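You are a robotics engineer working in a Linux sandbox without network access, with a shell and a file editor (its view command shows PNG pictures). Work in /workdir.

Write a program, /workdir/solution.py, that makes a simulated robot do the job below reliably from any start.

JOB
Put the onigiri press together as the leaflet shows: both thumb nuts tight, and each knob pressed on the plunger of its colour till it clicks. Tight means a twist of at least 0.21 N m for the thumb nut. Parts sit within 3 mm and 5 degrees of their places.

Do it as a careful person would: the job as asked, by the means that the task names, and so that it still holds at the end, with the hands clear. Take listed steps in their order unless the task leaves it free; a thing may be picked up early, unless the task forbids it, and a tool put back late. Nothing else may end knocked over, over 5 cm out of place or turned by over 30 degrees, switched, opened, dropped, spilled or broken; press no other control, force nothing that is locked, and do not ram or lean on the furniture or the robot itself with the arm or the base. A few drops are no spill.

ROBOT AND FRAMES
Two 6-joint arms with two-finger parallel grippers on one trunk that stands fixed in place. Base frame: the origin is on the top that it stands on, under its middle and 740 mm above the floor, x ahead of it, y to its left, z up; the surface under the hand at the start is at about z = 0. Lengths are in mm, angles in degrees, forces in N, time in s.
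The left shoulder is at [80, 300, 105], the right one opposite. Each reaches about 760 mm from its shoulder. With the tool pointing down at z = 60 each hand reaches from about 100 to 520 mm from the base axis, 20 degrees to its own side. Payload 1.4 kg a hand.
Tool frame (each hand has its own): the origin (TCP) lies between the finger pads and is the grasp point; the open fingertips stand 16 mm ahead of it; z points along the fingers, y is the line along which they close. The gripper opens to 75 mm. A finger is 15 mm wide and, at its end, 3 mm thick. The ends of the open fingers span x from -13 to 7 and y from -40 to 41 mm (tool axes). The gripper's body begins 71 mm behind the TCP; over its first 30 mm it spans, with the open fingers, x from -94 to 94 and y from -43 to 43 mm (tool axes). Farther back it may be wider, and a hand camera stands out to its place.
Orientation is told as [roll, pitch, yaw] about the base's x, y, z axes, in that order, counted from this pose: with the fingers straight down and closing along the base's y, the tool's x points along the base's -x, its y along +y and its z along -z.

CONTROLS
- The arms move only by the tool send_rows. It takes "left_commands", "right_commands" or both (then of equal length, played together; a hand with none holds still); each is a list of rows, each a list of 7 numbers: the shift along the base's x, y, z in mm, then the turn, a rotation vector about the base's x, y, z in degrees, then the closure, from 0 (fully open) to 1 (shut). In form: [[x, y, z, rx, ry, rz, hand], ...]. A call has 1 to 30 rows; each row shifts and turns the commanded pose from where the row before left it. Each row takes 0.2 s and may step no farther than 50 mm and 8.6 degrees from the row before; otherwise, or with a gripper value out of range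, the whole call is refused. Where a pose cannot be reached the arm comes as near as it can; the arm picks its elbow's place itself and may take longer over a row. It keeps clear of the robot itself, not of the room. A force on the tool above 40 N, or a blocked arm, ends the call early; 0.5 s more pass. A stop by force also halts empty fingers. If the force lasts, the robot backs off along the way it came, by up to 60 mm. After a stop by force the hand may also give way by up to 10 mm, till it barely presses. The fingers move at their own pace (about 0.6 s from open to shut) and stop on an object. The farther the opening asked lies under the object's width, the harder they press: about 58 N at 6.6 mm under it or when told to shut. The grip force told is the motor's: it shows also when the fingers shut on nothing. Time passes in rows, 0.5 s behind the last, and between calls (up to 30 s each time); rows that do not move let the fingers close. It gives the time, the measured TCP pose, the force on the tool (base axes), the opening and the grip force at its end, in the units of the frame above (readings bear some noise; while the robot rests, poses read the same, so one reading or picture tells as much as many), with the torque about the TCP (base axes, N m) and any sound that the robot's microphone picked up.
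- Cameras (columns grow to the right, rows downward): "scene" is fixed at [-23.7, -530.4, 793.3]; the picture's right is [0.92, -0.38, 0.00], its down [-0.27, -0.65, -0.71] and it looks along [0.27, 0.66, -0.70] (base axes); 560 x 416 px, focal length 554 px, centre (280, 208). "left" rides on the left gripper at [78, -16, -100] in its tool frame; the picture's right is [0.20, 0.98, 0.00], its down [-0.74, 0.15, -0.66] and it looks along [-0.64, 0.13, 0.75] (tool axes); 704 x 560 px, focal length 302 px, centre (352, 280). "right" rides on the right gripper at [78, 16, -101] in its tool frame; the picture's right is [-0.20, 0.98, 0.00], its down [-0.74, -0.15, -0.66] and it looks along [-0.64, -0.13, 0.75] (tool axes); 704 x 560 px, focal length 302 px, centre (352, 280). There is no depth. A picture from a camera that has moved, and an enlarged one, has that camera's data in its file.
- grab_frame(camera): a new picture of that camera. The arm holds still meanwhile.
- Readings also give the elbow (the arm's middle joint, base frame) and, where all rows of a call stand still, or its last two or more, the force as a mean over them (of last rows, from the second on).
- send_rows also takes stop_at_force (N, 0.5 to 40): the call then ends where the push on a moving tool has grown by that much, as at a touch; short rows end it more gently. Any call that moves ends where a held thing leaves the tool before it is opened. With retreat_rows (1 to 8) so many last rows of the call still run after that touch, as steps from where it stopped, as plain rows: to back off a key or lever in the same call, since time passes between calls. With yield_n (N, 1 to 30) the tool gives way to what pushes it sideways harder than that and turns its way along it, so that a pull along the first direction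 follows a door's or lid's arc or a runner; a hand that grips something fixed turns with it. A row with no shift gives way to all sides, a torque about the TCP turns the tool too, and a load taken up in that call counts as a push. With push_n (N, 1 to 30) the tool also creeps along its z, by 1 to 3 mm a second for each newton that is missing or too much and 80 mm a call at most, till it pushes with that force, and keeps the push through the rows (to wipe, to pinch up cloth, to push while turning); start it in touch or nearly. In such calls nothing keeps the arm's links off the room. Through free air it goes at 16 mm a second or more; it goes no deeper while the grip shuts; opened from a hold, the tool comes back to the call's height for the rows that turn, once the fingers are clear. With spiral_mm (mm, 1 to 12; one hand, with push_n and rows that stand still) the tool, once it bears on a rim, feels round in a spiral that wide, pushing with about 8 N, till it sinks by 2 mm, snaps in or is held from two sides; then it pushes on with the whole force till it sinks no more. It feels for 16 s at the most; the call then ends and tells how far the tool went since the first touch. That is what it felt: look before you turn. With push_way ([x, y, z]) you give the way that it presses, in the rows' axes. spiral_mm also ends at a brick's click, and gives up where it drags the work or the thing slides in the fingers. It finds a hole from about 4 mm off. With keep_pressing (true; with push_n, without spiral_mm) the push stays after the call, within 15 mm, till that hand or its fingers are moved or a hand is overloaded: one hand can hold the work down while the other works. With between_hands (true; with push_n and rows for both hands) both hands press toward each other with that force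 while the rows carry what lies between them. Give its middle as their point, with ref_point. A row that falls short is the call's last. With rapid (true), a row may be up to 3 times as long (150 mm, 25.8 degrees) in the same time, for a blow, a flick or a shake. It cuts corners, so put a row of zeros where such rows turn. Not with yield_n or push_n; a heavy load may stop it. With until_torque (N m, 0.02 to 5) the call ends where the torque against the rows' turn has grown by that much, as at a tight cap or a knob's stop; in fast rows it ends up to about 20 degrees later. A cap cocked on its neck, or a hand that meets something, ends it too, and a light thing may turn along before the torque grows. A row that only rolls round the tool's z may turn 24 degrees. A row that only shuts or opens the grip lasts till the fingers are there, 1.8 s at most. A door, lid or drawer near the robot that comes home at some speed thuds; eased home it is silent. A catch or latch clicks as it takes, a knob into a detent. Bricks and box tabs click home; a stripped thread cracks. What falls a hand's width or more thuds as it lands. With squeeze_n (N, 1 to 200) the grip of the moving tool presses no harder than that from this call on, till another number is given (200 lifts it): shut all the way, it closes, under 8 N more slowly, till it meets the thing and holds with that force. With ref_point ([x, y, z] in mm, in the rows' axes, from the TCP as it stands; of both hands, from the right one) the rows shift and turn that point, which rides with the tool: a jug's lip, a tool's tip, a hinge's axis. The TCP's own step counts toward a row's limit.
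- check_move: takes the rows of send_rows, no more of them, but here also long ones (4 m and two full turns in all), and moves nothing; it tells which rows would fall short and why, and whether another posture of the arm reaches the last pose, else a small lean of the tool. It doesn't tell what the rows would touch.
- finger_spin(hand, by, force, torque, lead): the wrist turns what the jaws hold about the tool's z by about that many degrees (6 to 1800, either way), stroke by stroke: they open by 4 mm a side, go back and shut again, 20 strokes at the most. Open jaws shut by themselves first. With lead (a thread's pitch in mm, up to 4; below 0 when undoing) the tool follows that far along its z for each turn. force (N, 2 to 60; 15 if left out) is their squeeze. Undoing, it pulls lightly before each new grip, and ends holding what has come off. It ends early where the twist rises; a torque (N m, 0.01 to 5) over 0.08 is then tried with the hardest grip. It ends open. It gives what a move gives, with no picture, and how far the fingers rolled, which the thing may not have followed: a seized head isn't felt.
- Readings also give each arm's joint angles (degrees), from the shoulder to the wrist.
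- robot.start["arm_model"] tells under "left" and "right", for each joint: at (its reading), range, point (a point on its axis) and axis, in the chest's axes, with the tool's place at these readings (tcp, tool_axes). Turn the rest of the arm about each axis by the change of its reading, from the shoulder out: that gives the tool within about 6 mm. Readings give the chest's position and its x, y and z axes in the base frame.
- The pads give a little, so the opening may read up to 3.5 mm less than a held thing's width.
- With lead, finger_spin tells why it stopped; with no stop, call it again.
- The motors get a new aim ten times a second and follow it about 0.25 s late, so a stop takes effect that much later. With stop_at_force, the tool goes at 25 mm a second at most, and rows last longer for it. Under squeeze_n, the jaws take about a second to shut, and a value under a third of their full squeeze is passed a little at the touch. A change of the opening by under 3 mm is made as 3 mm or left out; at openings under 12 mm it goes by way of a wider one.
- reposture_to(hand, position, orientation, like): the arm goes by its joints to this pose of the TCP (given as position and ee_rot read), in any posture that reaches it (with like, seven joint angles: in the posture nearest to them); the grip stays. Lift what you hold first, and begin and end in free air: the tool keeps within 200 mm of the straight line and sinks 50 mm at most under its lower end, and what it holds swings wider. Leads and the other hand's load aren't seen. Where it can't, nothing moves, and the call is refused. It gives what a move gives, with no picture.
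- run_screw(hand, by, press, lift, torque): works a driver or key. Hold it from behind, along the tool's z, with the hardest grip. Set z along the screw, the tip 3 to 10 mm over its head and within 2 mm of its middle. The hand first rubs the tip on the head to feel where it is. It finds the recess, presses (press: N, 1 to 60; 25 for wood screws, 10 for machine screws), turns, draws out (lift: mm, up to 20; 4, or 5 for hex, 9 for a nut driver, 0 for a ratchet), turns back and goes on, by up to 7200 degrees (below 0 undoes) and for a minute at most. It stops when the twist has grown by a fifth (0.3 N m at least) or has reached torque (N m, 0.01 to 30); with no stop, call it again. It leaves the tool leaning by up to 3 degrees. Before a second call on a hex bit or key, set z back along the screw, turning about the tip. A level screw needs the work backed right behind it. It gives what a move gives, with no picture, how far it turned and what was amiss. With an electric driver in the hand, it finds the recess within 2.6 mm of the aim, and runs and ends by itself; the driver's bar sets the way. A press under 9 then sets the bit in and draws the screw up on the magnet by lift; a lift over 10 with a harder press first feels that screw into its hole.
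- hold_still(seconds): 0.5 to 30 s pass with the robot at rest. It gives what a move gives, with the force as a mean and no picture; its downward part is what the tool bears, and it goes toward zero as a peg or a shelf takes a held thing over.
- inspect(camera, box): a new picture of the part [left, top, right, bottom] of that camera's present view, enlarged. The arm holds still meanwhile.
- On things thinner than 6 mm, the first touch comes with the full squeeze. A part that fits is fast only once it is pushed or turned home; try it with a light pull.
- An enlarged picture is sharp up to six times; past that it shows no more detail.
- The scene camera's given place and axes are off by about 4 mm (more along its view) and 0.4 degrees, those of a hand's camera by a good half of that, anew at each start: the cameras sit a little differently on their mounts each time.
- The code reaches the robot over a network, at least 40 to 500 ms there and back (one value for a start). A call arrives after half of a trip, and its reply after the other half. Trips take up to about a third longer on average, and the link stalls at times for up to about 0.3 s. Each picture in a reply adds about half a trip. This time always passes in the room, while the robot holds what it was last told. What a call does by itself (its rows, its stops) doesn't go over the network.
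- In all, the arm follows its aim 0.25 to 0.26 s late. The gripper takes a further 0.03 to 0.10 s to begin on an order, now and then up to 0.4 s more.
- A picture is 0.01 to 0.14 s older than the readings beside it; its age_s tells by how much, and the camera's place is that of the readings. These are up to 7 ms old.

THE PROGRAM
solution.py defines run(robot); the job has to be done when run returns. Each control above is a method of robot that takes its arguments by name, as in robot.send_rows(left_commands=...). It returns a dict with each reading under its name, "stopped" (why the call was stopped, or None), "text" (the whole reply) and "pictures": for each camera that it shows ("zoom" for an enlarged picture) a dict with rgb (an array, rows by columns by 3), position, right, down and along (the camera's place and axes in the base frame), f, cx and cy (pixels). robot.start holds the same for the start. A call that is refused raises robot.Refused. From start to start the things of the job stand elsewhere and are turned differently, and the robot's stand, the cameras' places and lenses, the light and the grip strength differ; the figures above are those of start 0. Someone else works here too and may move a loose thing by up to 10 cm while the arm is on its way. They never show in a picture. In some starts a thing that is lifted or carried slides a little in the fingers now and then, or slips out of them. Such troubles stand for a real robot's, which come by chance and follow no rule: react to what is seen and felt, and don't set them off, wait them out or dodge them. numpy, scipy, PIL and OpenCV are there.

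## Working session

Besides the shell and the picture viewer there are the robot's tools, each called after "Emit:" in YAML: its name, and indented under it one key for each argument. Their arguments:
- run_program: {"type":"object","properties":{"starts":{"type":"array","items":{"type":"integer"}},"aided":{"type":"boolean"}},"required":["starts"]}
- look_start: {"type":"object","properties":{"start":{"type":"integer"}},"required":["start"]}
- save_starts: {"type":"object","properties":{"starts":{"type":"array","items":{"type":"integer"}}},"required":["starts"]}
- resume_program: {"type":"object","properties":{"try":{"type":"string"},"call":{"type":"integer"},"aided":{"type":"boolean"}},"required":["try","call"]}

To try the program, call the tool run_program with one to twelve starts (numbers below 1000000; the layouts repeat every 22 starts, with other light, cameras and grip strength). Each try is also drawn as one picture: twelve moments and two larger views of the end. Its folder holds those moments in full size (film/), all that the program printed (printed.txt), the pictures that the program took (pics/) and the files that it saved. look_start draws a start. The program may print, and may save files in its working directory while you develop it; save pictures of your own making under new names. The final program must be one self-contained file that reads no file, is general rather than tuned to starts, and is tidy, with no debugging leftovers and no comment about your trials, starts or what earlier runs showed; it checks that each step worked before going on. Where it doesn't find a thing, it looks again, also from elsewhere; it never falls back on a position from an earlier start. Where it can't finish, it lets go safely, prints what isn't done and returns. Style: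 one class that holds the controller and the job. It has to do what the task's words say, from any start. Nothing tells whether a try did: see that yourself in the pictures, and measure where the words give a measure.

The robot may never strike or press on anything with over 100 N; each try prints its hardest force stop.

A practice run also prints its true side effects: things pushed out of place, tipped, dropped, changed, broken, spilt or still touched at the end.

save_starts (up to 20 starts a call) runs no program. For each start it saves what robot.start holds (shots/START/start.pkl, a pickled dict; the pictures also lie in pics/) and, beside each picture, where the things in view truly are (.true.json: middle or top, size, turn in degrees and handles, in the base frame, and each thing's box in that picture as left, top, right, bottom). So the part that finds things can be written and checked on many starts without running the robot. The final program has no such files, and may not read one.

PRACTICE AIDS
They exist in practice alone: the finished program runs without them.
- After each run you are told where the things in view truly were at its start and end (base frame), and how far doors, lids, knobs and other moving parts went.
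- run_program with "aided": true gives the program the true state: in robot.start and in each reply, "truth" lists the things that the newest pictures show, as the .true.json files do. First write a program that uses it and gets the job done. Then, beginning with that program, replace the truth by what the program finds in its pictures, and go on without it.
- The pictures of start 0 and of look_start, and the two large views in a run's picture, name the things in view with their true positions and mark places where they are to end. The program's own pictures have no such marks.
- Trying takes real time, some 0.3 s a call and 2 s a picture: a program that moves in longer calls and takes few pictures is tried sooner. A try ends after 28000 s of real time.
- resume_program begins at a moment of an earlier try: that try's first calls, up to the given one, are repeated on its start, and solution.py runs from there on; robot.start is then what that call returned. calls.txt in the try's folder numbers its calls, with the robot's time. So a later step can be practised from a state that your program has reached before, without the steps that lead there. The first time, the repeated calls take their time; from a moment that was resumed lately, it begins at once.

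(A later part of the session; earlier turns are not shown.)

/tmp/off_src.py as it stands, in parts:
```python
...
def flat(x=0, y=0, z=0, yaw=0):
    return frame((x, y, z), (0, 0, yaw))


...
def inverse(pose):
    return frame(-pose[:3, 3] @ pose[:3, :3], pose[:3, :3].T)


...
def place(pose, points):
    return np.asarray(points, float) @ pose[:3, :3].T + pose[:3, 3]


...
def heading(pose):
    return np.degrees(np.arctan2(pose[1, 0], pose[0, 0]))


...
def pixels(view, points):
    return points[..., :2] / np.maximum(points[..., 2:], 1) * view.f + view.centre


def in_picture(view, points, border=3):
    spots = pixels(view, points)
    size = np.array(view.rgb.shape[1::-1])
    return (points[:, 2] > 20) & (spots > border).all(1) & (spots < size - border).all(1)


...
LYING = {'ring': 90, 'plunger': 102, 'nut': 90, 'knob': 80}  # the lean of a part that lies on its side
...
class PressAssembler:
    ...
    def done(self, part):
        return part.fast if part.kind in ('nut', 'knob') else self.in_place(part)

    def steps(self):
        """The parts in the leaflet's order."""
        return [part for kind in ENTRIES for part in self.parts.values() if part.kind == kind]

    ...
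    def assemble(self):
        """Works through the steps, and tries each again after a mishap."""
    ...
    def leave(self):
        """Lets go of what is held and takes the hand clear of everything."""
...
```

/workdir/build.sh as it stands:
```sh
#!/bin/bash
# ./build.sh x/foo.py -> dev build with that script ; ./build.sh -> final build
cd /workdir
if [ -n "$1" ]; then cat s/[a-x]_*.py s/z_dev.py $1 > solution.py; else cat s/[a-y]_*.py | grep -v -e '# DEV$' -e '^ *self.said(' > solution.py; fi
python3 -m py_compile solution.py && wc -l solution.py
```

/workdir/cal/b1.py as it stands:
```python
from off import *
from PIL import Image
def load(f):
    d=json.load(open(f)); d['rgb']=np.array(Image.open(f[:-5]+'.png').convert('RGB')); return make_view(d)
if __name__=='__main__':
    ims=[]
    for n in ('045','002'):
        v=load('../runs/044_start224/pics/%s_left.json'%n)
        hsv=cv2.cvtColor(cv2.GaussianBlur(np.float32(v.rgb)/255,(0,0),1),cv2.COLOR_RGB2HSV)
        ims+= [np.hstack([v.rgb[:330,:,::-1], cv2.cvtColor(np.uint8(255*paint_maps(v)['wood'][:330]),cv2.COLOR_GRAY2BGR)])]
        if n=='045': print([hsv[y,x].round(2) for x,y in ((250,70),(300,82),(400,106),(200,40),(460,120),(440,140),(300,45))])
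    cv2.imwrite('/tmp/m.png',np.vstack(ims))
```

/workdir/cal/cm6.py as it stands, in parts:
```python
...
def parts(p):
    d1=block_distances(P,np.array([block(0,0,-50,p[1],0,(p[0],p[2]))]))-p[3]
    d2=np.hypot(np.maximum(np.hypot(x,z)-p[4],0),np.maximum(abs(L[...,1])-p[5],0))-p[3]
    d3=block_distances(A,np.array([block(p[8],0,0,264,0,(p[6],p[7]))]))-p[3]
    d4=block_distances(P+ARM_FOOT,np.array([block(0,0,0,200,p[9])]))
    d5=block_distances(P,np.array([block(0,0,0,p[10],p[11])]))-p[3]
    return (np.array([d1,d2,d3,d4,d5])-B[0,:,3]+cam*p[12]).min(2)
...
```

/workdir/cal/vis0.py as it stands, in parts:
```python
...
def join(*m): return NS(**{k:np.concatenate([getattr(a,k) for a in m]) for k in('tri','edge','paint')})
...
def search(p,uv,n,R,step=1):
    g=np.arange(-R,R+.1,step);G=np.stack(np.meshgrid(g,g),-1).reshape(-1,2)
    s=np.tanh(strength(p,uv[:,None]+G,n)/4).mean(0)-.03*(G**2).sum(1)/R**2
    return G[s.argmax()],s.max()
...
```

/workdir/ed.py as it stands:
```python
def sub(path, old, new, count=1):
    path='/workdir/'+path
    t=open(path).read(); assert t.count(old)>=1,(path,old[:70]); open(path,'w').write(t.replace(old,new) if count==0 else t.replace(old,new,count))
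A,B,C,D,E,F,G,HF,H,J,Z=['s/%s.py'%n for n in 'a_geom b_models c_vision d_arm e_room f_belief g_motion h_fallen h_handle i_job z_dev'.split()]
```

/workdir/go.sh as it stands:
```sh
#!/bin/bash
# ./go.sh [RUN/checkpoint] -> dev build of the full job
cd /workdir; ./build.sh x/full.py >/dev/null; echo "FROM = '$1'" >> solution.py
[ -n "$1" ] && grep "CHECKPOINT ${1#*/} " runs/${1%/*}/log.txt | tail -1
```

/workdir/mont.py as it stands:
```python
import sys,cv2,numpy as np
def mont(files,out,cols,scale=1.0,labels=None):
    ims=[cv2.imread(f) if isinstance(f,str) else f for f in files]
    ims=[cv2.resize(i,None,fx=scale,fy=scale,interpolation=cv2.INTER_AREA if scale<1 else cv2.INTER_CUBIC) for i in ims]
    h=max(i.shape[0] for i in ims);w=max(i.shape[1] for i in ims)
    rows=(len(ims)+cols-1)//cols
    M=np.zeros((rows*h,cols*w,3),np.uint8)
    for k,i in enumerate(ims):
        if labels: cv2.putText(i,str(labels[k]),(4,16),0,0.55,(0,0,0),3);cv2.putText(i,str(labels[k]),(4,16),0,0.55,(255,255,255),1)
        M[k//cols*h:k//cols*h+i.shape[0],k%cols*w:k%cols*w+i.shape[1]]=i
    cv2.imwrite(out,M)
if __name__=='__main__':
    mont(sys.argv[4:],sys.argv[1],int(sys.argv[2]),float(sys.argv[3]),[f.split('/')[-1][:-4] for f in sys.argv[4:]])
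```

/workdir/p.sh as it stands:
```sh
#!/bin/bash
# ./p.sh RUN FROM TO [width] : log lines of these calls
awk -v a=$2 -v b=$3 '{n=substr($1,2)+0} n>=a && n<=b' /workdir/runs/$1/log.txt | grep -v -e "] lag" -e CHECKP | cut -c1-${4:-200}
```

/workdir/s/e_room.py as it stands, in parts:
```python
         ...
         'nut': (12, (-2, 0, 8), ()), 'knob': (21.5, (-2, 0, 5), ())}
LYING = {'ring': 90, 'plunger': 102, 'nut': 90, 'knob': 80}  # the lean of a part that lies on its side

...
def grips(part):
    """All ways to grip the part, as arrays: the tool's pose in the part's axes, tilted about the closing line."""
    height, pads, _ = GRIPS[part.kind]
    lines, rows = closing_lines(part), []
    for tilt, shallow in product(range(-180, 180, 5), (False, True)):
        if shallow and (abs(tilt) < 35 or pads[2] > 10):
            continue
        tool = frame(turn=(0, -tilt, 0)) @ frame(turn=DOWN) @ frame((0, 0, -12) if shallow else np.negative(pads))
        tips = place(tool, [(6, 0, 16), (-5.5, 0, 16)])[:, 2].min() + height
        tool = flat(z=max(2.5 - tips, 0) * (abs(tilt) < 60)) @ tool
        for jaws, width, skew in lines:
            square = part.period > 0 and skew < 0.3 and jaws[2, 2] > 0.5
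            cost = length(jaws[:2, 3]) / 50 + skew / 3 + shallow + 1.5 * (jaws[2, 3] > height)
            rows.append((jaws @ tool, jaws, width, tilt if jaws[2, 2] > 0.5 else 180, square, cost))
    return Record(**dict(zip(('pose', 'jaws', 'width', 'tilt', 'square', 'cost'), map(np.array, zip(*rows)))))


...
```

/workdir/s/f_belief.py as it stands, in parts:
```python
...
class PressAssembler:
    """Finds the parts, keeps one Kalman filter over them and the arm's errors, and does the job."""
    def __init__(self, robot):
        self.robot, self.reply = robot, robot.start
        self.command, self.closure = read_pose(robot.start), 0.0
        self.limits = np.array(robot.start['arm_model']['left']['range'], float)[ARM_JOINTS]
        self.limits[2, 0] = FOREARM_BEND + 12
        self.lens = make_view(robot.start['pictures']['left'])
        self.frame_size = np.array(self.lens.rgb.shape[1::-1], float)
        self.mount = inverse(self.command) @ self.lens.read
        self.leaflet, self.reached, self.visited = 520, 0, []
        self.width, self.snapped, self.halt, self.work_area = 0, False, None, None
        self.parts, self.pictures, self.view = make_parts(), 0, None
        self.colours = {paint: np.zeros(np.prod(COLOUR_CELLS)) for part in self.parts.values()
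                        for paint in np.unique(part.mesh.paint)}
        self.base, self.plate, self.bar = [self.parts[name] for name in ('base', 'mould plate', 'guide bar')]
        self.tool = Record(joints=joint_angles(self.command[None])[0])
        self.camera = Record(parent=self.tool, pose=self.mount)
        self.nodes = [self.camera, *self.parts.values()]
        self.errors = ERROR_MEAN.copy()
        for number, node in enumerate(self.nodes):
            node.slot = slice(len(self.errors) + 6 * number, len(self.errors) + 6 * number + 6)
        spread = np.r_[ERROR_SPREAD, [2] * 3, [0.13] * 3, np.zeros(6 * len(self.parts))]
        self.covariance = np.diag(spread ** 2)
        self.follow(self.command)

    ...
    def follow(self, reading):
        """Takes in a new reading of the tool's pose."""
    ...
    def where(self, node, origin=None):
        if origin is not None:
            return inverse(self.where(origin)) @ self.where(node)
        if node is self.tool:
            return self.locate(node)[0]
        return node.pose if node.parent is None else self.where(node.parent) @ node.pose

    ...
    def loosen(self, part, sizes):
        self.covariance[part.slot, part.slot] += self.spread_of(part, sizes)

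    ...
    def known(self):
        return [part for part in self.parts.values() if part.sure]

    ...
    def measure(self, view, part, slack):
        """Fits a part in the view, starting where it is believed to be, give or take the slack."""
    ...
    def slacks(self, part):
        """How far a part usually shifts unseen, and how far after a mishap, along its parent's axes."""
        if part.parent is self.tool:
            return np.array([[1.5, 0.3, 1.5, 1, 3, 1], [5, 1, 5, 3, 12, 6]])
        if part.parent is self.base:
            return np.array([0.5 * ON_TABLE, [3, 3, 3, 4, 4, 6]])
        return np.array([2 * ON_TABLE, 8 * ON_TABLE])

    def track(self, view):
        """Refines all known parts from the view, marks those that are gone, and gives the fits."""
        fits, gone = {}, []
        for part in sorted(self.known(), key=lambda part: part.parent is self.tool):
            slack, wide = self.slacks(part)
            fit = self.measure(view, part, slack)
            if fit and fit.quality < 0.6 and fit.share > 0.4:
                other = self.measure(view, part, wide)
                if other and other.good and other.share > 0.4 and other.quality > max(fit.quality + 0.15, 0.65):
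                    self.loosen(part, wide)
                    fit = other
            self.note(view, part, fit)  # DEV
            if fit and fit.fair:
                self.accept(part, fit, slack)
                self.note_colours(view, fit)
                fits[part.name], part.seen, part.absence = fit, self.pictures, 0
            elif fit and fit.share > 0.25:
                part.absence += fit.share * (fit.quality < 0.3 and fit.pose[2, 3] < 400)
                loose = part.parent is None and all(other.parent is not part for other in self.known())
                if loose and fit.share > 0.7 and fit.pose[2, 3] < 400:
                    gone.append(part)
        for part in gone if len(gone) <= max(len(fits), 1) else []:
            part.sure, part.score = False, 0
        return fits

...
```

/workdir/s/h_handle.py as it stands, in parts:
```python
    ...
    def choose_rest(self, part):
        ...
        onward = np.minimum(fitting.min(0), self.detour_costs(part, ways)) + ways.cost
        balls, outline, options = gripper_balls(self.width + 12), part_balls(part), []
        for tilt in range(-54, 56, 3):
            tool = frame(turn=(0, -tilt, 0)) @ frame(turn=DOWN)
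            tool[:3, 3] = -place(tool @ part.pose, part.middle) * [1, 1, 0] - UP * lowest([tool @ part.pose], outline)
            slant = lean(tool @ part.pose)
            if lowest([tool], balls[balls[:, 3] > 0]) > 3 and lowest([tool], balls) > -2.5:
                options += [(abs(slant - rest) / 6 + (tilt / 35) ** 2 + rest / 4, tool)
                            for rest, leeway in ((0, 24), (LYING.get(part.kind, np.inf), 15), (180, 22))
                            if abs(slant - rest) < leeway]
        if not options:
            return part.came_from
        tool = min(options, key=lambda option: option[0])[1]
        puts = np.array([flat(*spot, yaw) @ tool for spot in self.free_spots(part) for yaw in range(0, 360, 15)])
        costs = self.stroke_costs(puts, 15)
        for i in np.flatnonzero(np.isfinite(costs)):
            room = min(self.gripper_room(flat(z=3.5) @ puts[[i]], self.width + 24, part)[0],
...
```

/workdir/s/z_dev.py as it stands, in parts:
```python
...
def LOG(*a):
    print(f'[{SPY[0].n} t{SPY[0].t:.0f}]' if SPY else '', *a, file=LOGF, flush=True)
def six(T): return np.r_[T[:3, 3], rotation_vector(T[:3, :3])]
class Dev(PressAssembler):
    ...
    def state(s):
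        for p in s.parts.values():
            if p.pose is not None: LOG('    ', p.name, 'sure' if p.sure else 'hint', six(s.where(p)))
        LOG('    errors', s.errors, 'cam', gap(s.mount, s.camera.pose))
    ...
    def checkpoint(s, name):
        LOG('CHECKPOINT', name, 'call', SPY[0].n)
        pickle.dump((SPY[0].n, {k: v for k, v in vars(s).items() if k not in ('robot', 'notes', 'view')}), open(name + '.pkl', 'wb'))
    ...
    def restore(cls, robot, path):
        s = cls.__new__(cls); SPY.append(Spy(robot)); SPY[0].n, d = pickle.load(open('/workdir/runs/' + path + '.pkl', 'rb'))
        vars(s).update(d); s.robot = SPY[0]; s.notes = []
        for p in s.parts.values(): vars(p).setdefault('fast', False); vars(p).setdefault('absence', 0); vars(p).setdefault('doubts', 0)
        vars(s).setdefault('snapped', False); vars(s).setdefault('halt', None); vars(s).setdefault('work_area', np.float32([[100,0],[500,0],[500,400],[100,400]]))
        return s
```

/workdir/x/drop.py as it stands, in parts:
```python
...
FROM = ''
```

```bash
cd /workdir; python3 - <<'E'
from ed import *
sub(E,"LYING = {'ring': 90, 'plunger': 102, 'nut': 90, 'knob': 80}","LYING = {'ring': 90, 'plunger': 102, 'nut': 92, 'knob': 95}")
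sub(HF if False else H,"(LYING.get(part.kind, np.inf), 15)","(LYING.get(part.kind, np.inf), 17)")
sub(E,"""        tips = place(tool, [(6, 0, 16), (-5.5, 0, 16)])[:, 2].min() + height
        tool = flat(z=max(2.5 - tips, 0) * (abs(tilt) < 60)) @ tool
""","""        tips = place(tool, [(6, 0, 16), (-5.5, 0, 16)])[:, 2] + height
        if abs(tilt) < 60:
            tool = flat(z=max(2.5 - tips.min(), 0)) @ tool
        elif abs(tilt) > 120:
            tool = flat(z=min(2 * part.middle[2] - 2.5 - tips.max(), 0)) @ tool
""")
sub(F,"self.leaflet, self.reached, self.visited = 520, 0, []","self.leaflet, self.reached, self.visited = 500, 0, []")
E
cat > x/full.py <<'E'
class Full(Dev):
    def begin(s):
        super().begin(); LOG('survey', len(s.known()), len(s.visited)); s.checkpoint('survey')
def run(robot):
    a = Full(robot) if not FROM else Full.restore(robot, FROM)
    try:
        a.assemble(); a.leave()
        print('END', [p.name for p in a.steps() if not a.done(p)], 'cpu', round(time.process_time()))
    except Exception:
        LOG(traceback.format_exc()); a.checkpoint('error'); print('CRASH')
    a.state()
E
cat x/drop.py
cd cal; (python3 mock.py 0 1 2 3 4 5 6 7 8 9 10 > /tmp/m1 2>&1 &  python3 mock.py 11 12 13 14 15 16 17 18 19 20 21 > /tmp/m2 2>&1; wait); cat /tmp/m1 /tmp/m2 | cut -c1-160
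```

```text
class Dropper(Dev):
    def fit(s, part):
        rng = s.rng
        if s.held() is not part and part.sure and not part.fallen and part.name not in s.moved:
            s.moved.add(part.name)
            if rng.random() < MOVE:
                d = polar(rng.uniform(20, 100), rng.uniform(0, 360)); part.pose = frame((*d, 0)) @ part.pose @ flat(yaw=rng.uniform(-30, 30)); LOG('MOVED', part.name, d)
        if part.name == s.base_at:
            s.base_at = None; d = polar(rng.uniform(20, 80), rng.uniform(0, 360)) * [.6, 1]; s.base.pose = frame((*d, 0)) @ s.base.pose @ flat(yaw=rng.uniform(-12, 12)); LOG('MOVED base', d)
        super().fit(part)
    def travel(s, goal):
        rng, part = s.rng, s.held()
        if part and part.name not in s.tested and rng.random() < CHANCE.get(part.kind, 0.3) * DROP:
            s.tested.add(part.name); s.checkpoint('before_' + part.name.replace(' ', '_'))
            path = s.route(s.tool.joints, goal)
            if path is not None:
                u = min(rng.uniform(0.2, 1.2), 1); rows = s.rows_along(path); n = max(int(u * len(rows)), 1)
                rs = rows_through([s.command, *rows[:n + 2]], s.closure)
                for r in rs[n:]: r[6] = closure_for(s.width + 15)
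                rs += [[0, 0, 0, 0, 0, 0, closure_for(s.width + 15)]] * 2
                for i in range(0, len(rs), 30): s.take(s.robot.send_rows(left_commands=rs[i:i + 30]))
                s.command = s.tool.reading if s.halt else rows[:n + 2][-1]
                LOG('DROPPED', part.name, round(u, 2), s.where(part)[:3, 3])
                raise Trouble('dropped')
        if part: s.tested.add(part.name)
        super().travel(goal)
    def find_fallen(s, part):
        ok = super().find_fallen(part)
        th = vars(SPY[0]).get('truth') or []
        th = th['things'] if isinstance(th, dict) else th
        LOG('FOUND' if ok else 'NOTFOUND', part.name, ok and (place(s.where(part), part.middle), round(lean(s.where(part)))), [t.get('centre') for t in th if t['name'].split()[-2:] == part.name.split()[-2:]])
        s.checkpoint('found_%d' % SPY[0].n)
        return ok
CHANCE = {'plate': 0.1, 'bar': 0.3, 'ring': 0.2, 'plunger': 0.4, 'nut': 0.2, 'knob': 0.15}
DROP, MOVE = 1, 0.12
def run(robot):
    a = Dropper(robot) if not FROM else Dropper.restore(robot, FROM)
    try:
        if not FROM:
            a.tested, a.moved = set(), set(); a.rng = np.random.default_rng(int(robot.start['pictures']['left']['rgb'].sum()))
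            a.base_at = a.steps()[a.rng.integers(13)].name if a.rng.random() < 0.7 else None
            a.begin(); LOG('survey', len(a.known()), len(a.visited)); a.checkpoint('survey')
        for k, v in dict(moved=set(), base_at=None).items(): vars(a).setdefault(k, v)
        for p in a.parts.values(): vars(p).setdefault('doubts', 0)
        a.assemble(); a.leave()
        print('END', [p.name for p in a.steps() if not a.done(p)], 'cpu', round(time.process_time()))
    except Exception:
        LOG(traceback.format_exc()); a.checkpoint('error'); print('CRASH')
    a.state()
FROM = ''
0 10s chk 20 picks 13
1 14s chk 55 heri:0/10 trri:40/4 yekn:-15/4 picks 14
2 13s chk 27 heri:45/5 picks 13
3 13s chk 33 grkn:-15/5 picks 13
4 13s chk 30 grkn:-35/4 picks 13
5 13s chk 31 picks 13
6 13s chk 26 picks 13
7 13s chk 30 picks 13
8 13s chk 31 trri:-10/4 picks 13
9 11s chk 19 picks 13
10 11s chk 22 picks 13
11 11s chk 23 picks 13
12 10s chk 22 picks 13
13 11s chk 35 picks 13
14 13s chk 26 yekn:-10/5 picks 13
15 13s chk 24 picks 13
16 13s chk 27 mopl:10/4 sethnu:-15/8 picks 13
17 13s chk 28 picks 13
18 12s chk 18 heri:10/4 picks 13
19 13s chk 22 picks 13
20 13s chk 30 heri:5/4 picks 13
21 11s chk 20 ropl:0/6 picks 13
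```

```bash
cd /workdir; ./p.sh 044_start223 225 272 200 | grep -v " lag "
```

```text
[226 t314]   look x3.3 0.1s heaplu~ q0.46 v1.0
[233 t323] grip heart plunger 10.5 12.0
[235 t324]   look x2.6 0.1s heaplu! q0.29 v0.7
[235 t324] hold [-0.47  0.48  0.04 -0.03 -0.04  0.  ]
[238 t328]   look x1.0 0.2s bas q0.83 v0.5; moupla q0.77 v0.5; guibar q0.94 v0.9; hearin q0.74 v0.8; pinkno~ q0.70 v1.0 c0.4; tririn q0.78 v0.9; firthunut q0.87 v1.0; heaplu! q0.31 v0.7
[240 t330]   look x1.0 0.2s bas q0.87 v0.5; moupla q0.77 v0.4; guibar q0.93 v0.8; hearin q0.78 v0.5; pinkno~ q0.77 v1.0 c0.4; tririn q0.58 v1.0; firthunut q0.87 v1.0; heaplu! q0.35 v0.7
[246 t335]   look x2.2 0.2s bas q0.53 v0.4; hearin q0.70 v0.6; firthunut q0.79 v1.0; heaplu! q0.31 v0.7
[246 t335] line_up heart plunger 32.6 [-0.51  0.21  0.57  0.01  0.04 -0.02] hand [  1.17  -0.01  59.83 164.39 -68.09  -7.23]
[251 t339]   look x2.2 0.2s bas q0.52 v0.4; hearin q0.63 v0.6; firthunut q0.77 v1.0; heaplu! q0.29 v0.8
[252 t339]   look x2.6 0.2s bas q0.85 v0.3; hearin q0.53 v0.5; firthunut q0.77 v1.0; heaplu! q0.37 v0.7
[252 t339] MISHAP RuntimeError('the heart plunger does not lie right in the fingers') | line_up:1823 < fit:1982 < fit:2295 < step:2184 < assemble:2197
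[255 t343]   look x2.6 0.2s firthunut q0.78 v1.0; heaplu! q0.27 v0.7
[257 t344]   look x1.0 0.2s bas q0.78 v0.5; moupla q0.80 v0.5; guibar q0.94 v0.9; hearin q0.72 v0.8; pinkno q0.71 v1.0 c0.5; tririn q0.66 v0.9; firthunut q0.88 v1.0; heaplu! q0.29 v0.8
[259 t346]   look x1.0 0.2s bas q0.85 v0.5; moupla q0.77 v0.4; guibar q0.93 v0.8; hearin q0.82 v0.5; pinkno q0.79 v1.0 c0.5; tririn q0.56 v1.0; firthunut q0.89 v1.0; heaplu! q0.33 v0.8
[263 t349]   look x2.2 0.2s bas q0.54 v0.4; hearin q0.69 v0.6; firthunut q0.78 v1.0; heaplu! q0.28 v0.7
[263 t349] line_up heart plunger 32.6 [-0.47 -0.06 -0.49 -0.04  0.05 -0.07] hand [  1.2   -0.01  59.87 164.39 -68.09  -7.23]
[267 t352]   look x2.2 0.2s bas q0.52 v0.3; hearin q0.69 v0.6; firthunut q0.79 v1.0; heaplu! q0.24 v0.7
[268 t352]   look x2.6 0.2s bas q0.84 v0.3; hearin q0.57 v0.5; firthunut q0.78 v1.0; heaplu! q0.37 v0.7
[268 t352] MISHAP RuntimeError('the heart plunger does not lie right in the fingers') | line_up:1823 < fit:1982 < fit:2295 < step:2184 < assemble:2197
[271 t356]   look x2.6 0.2s hearin q0.63 v0.3; firthunut q0.79 v1.0; heaplu! q0.29 v0.7
[271 t356] put_down heart plunger [ 210.66   84.61    0.28    1.11   -0.87 -164.99] 0.97
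```

```bash
cd /workdir; r=runs/044_start223; python3 mont.py /tmp/m.png 2 0.9 $r/fit0226.jpg $r/fit0235.jpg $r/fit0246.jpg $r/fit0252.jpg; ./p.sh 044_start223 272 320 170 | grep -v " lag " | head -30
```

```text
[273 t362]   look x1.0 0.2s bas q0.77 v0.4; guibar q0.82 v0.5; tririn q0.79 v0.5; triplu q0.86 v0.9; rourin q0.89 v1.0; heaplu! q0.33 v0.7
[277 t366] lowered [ 0.8  -0.51  0.13 -0.05  0.14 -0.11] [-0.3, -1.4, 3.4] None
[280 t370]   look x3.3 0.1s heaplu~ q0.43 v1.0; triplu q0.83 v0.6
[282 t373]   look x1.0 0.5s bas q0.83 v0.5; moupla q0.87 v0.4; guibar q0.93 v0.5; tririn q0.85 v0.6; triplu q0.80 v1.0; rourin q0.90 v0.9; heaplu? q0.81 v1.0; heaplu? q0.
[282 t373] spot heart plunger [210.09  84.7   45.  ] 1
[286 t378]   look x1.7 0.2s bas q0.63 v0.3; triplu q0.94 v1.0; heaplu? q0.84 v1.0; heaplu? q0.84 v1.0
[288 t381]   look x1.7 0.2s triplu q0.80 v1.0; heaplu? q0.87 v1.0; heaplu? q0.87 v1.0
[292 t384]   look x1.8 0.2s triplu q0.82 v1.0; heaplu? q0.89 v1.0; heaplu? q0.89 v1.0
[292 t384] examined heart plunger [209.42  84.63  -0.11  -0.02   0.13 -59.1 ] 0.12 0.9
[293 t384]   look x3.3 0.1s heaplu q0.72 v1.0; triplu q0.78 v0.8
[297 t392]   look x3.3 0.1s heaplu q0.77 v1.0; triplu q0.85 v0.9
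[297 t392] FOUND heart plunger (array([209.6 ,  84.59,  45.  ]), 0) [[219.0, 88.0, 45.0]]
[297 t392] plan heart plunger 5 36.0 0.38
[299 t394]   look x1.0 0.2s bas q0.89 v0.4; hearin q0.77 v0.9; heaplu q0.89 v1.0; tririn q0.84 v1.0; triplu q0.87 v1.0; yelkno q0.76 v0.4 c0.6; rourin q0.87 v1.0; rouplu 
[301 t396]   look x3.3 0.1s heaplu q0.86 v1.0
[306 t403] grip heart plunger 10.5 12.0
[308 t405]   look x2.6 0.1s heaplu q0.86 v0.7
[308 t405] hold [ 0.51  0.51  0.9   0.51 -0.55 -0.  ]
[310 t409]   look x1.0 0.2s bas q0.70 v0.8; moupla q0.70 v0.6; guibar q0.92 v0.3; hearin q0.69 v0.8; tririn q0.78 v0.9; triplu q0.87 v1.0; yelkno q0.77 v1.0; rourin q0.91
[312 t410]   look x1.0 0.2s bas q0.68 v0.7; moupla q0.79 v0.5; hearin q0.73 v0.6; tririn q0.76 v0.9; triplu q0.90 v0.8; yelkno q0.79 v1.0; rourin q0.92 v0.8; rouplu! q0.8
[318 t416]   look x2.2 0.2s bas q0.55 v0.3; moupla q0.84 v0.3; hearin q0.69 v0.6; tririn q0.75 v0.9; rourin q0.83 v0.5; firthunut q0.81 v0.9; heaplu q0.75 v0.7
[318 t416] line_up heart plunger 32.6 [0.14 0.22 0.55 0.2  0.07 0.18] hand [   1.09    0.01   58.87   67.45 -162.88   -2.44]
[319 t419] lowered [1.28 0.65 0.3  0.32 0.06 0.11] [0.7, -0.3, 3.1] None
```

View /tmp/m.png

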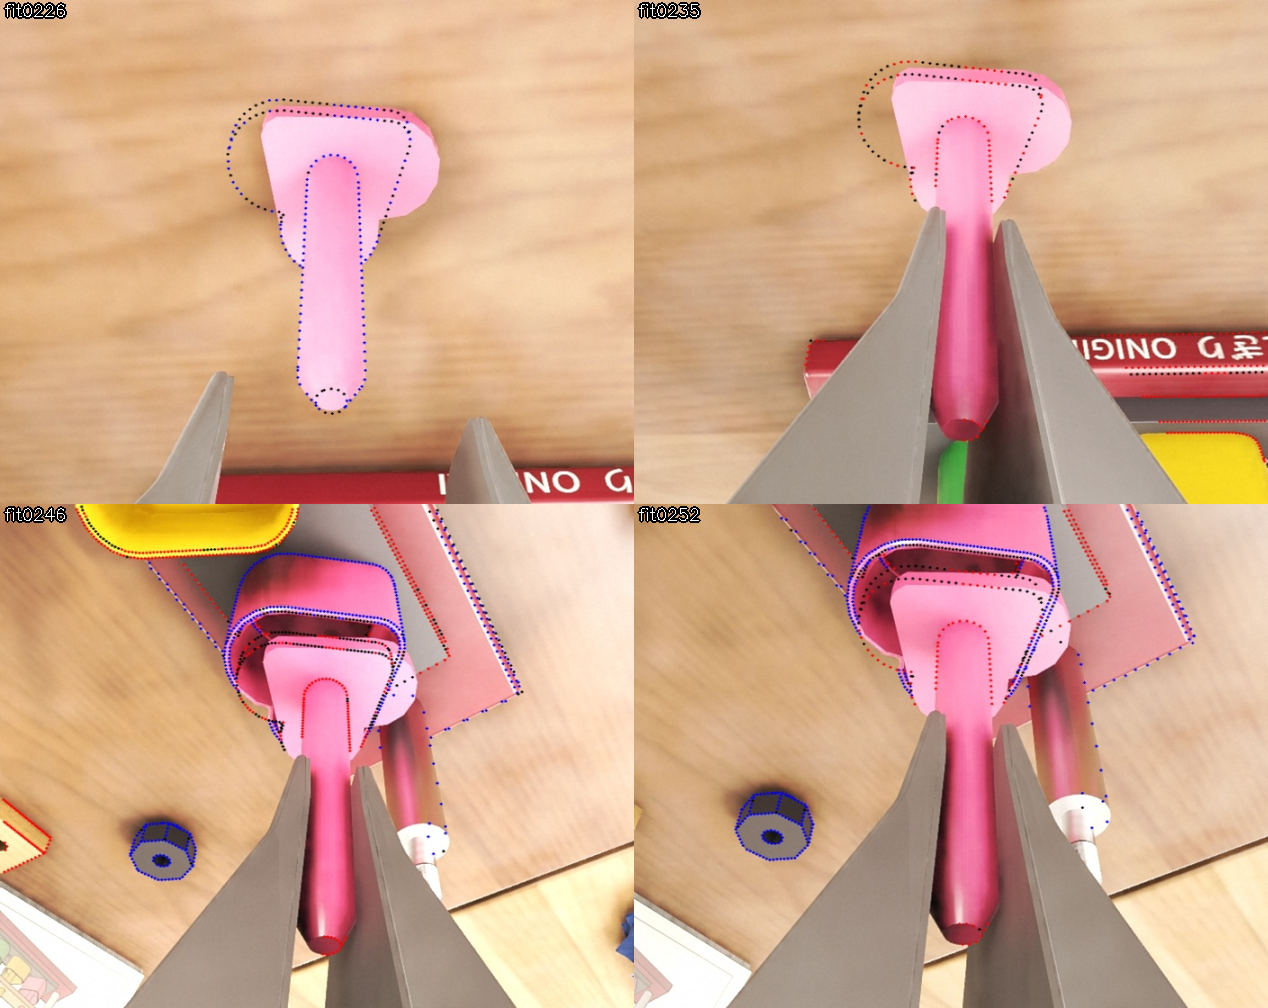

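```bash
cd /workdir; ls runs/044_start223 | grep -v -e '\.jpg$' -e '\.pkl$'; python3 - <<'E'
import re,glob,collections
Q=collections.defaultdict(list)
for f in sorted(glob.glob('runs/03[3-9]_*/log.txt')+glob.glob('runs/04*/log.txt')):
    last=None
    for l in open(f):
        if ' look ' in l: last=l
        m=re.search(r'\] grip ([a-z ]+?) [\d.]+ ',l)
        if m and last:
            n=''.join(w[:3] for w in m[1].split()); q=re.search(n+r'[~!]? q([\d.]+)',last)
            if q: Q[m[1]].append((float(q[1]),f[5:17]))
for k,v in Q.items():
    v.sort(); print(k,len(v),v[len(v)//2][0],[x[0] for x in v[:8]], [x[1] for x in v[:3]] if 'heart' in k or 'tri' in k else '')
E
```

```text
calls.txt
film
film.png
log.txt
pics
printed.txt
solution.py
mould plate 71 0.84 [0.68, 0.73, 0.74, 0.79, 0.79, 0.8, 0.8, 0.8] 
heart ring 62 0.69 [0.5, 0.53, 0.54, 0.55, 0.55, 0.56, 0.57, 0.57] ['037_start203', '035_start126', '035_start130']
triangle ring 47 0.7 [0.46, 0.48, 0.51, 0.52, 0.53, 0.55, 0.55, 0.55] ['033_start110', '035_start127', '035_start130']
round ring 47 0.73 [0.52, 0.59, 0.59, 0.6, 0.61, 0.62, 0.64, 0.65] 
heart plunger 51 0.8 [0.46, 0.58, 0.63, 0.69, 0.74, 0.75, 0.75, 0.75] ['044_start223', '044_start225', '042_start218']
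triangle plunger 58 0.84 [0.58, 0.61, 0.7, 0.76, 0.77, 0.79, 0.8, 0.8] ['037_start203', '041_start217', '042_start218']
round plunger 74 0.86 [0.5, 0.64, 0.64, 0.67, 0.69, 0.7, 0.71, 0.74] 
guide bar 73 0.95 [0.77, 0.78, 0.87, 0.88, 0.9, 0.9, 0.91, 0.91] 
first thumb nut 581 0.85 [0.63, 0.65, 0.66, 0.67, 0.7, 0.71, 0.71, 0.72] 
second thumb nut 520 0.84 [0.64, 0.64, 0.65, 0.66, 0.66, 0.68, 0.68, 0.69] 
pink knob 38 0.63 [0.48, 0.48, 0.51, 0.55, 0.56, 0.56, 0.58, 0.58] 
yellow knob 52 0.79 [0.45, 0.47, 0.51, 0.51, 0.53, 0.55, 0.55, 0.56] 
green knob 43 0.81 [0.53, 0.54, 0.54, 0.58, 0.6, 0.61, 0.61, 0.62] 
```

```bash
cd /workdir; python3 - <<'E'
from ed import *
sub(F,"""            slack, wide = self.slacks(part)
            fit = self.measure(view, part, slack)
            if fit and fit.quality < 0.6 and fit.share > 0.4:
                other = self.measure(view, part, wide)
                if other and other.good and other.share > 0.4 and other.quality > max(fit.quality + 0.15, 0.65):
                    self.loosen(part, wide)
                    fit = other
""","""            slack = self.slacks(part)[0]
            fit = self.measure(view, part, slack)
            if fit and fit.quality < 0.6 and fit.share > 0.4:
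                fit = self.refit(view, part, max(fit.quality + 0.15, 0.65)) or fit
""")
sub(F,"""    def track(self, view):
""","""    def refit(self, view, part, needed):
        \"\"\"A fit that good farther afield, if any. A heart looks much the same after a third of a turn.\"\"\"
        pose, wide = part.pose, self.slacks(part)[1]
        loose_heart = part.shape == 'heart' and part.period and part.parent is None
        for turn in (0, 110, -110) if loose_heart else (0,):
            part.pose = pose @ flat(yaw=turn)
            fit = self.measure(view, part, wide)
            if fit and fit.good and fit.share > 0.4 and fit.quality > needed:
                self.loosen(part, wide)
                return fit
        part.pose = pose
        return None

    def track(self, view):
""")
E
cd cal; cat > h1.py <<'E'
from b1 import *
PressAssembler.note=lambda *a: None
import os
a=restore('044_start223/round_ring'); p=a.parts['heart plunger']; print(six(p.pose))
for f in sorted(glob.glob('../runs/044_start223/pics/*.json')):
    d=json.load(open(f)); n=int(os.path.basename(f)[:3])
    if 220<=n<=227:
        v=load(f); a.follow(v.read@inverse(a.mount)); a.reply['left_opening']=36; fits=a.track(v); print(n,v.f,six(p.pose),heading(p.pose),fits.get(p.name) and fits[p.name].quality)
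E
ls ../runs/044_start223/*ring.pkl; python3 h1.py
```

```text
../runs/044_start223/heart_ring.pkl
../runs/044_start223/round_ring.pkl
../runs/044_start223/triangle_ring.pkl
[ 175.43  191.83    0.6    -0.19    0.13 -150.44]
223 301.7 [176.09 192.39   0.6    0.02   0.15 -44.45] -44.44870238782095 0.8307571699994717
225 1001.9 [176.09 192.39   0.6    0.02   0.15 -44.45] -44.44870238782095 None
```

```bash
cd /workdir/cal; cat >> h1.py <<'E'
fit=a.measure(v,p,a.slacks(p)[0]); print(p.sure,fit and (fit.quality,fit.share,fit.colour,fit.fair), v.centre, v.rgb.shape, [k for k in d if k!='rgb'])
E
python3 h1.py
```

```text
[ 175.43  191.83    0.6    -0.19    0.13 -150.44]
223 301.7 [176.09 192.39   0.6    0.02   0.15 -44.45] -44.44870238782095 0.8307571699994717
225 1001.9 [176.09 192.39   0.6    0.02   0.15 -44.45] -44.44870238782095 None
True None [332.1 495.8] (560, 704, 3) ['position', 'right', 'down', 'along', 'f', 'cx', 'cy', 'age_s']
```

```bash
cd /workdir/cal; cat >> h1.py <<'E'
g=a.where(p,a.camera); print(six(g), pixels(v,place(g,p.middle[None])), in_picture(v,place(g,p.corners)).mean(), six(a.where(a.tool)), f)
E
python3 h1.py | tail -1; ls ../runs/044_start223/pics | grep -E '^2[12]' | tr '\n' ' '; sed -n 218,228p ../runs/044_start223/calls.txt
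```

```text
[  94.55  -84.    149.1  -105.65  -99.97  -37.68] [[1153.29   24.29]] 0.0 [ 139.39   97.44   67.24  -89.07 -156.42    0.36] ../runs/044_start223/pics/997_zoom.json
210_zoom.json 210_zoom.png 215_zoom.json 215_zoom.png 223_left.json 223_left.png 225_zoom.json 225_zoom.png 218 306.4 s inspect
219 308.0 s send_rows
220 308.2 s check_move
221 308.4 s check_move
222 312.3 s send_rows
223 312.5 s grab_frame
224 313.0 s check_move
225 314.0 s send_rows
226 314.2 s inspect
227 317.4 s send_rows
228 318.3 s send_rows
```

```bash
cd /workdir; ./go.sh
```

```text
(no output)
```

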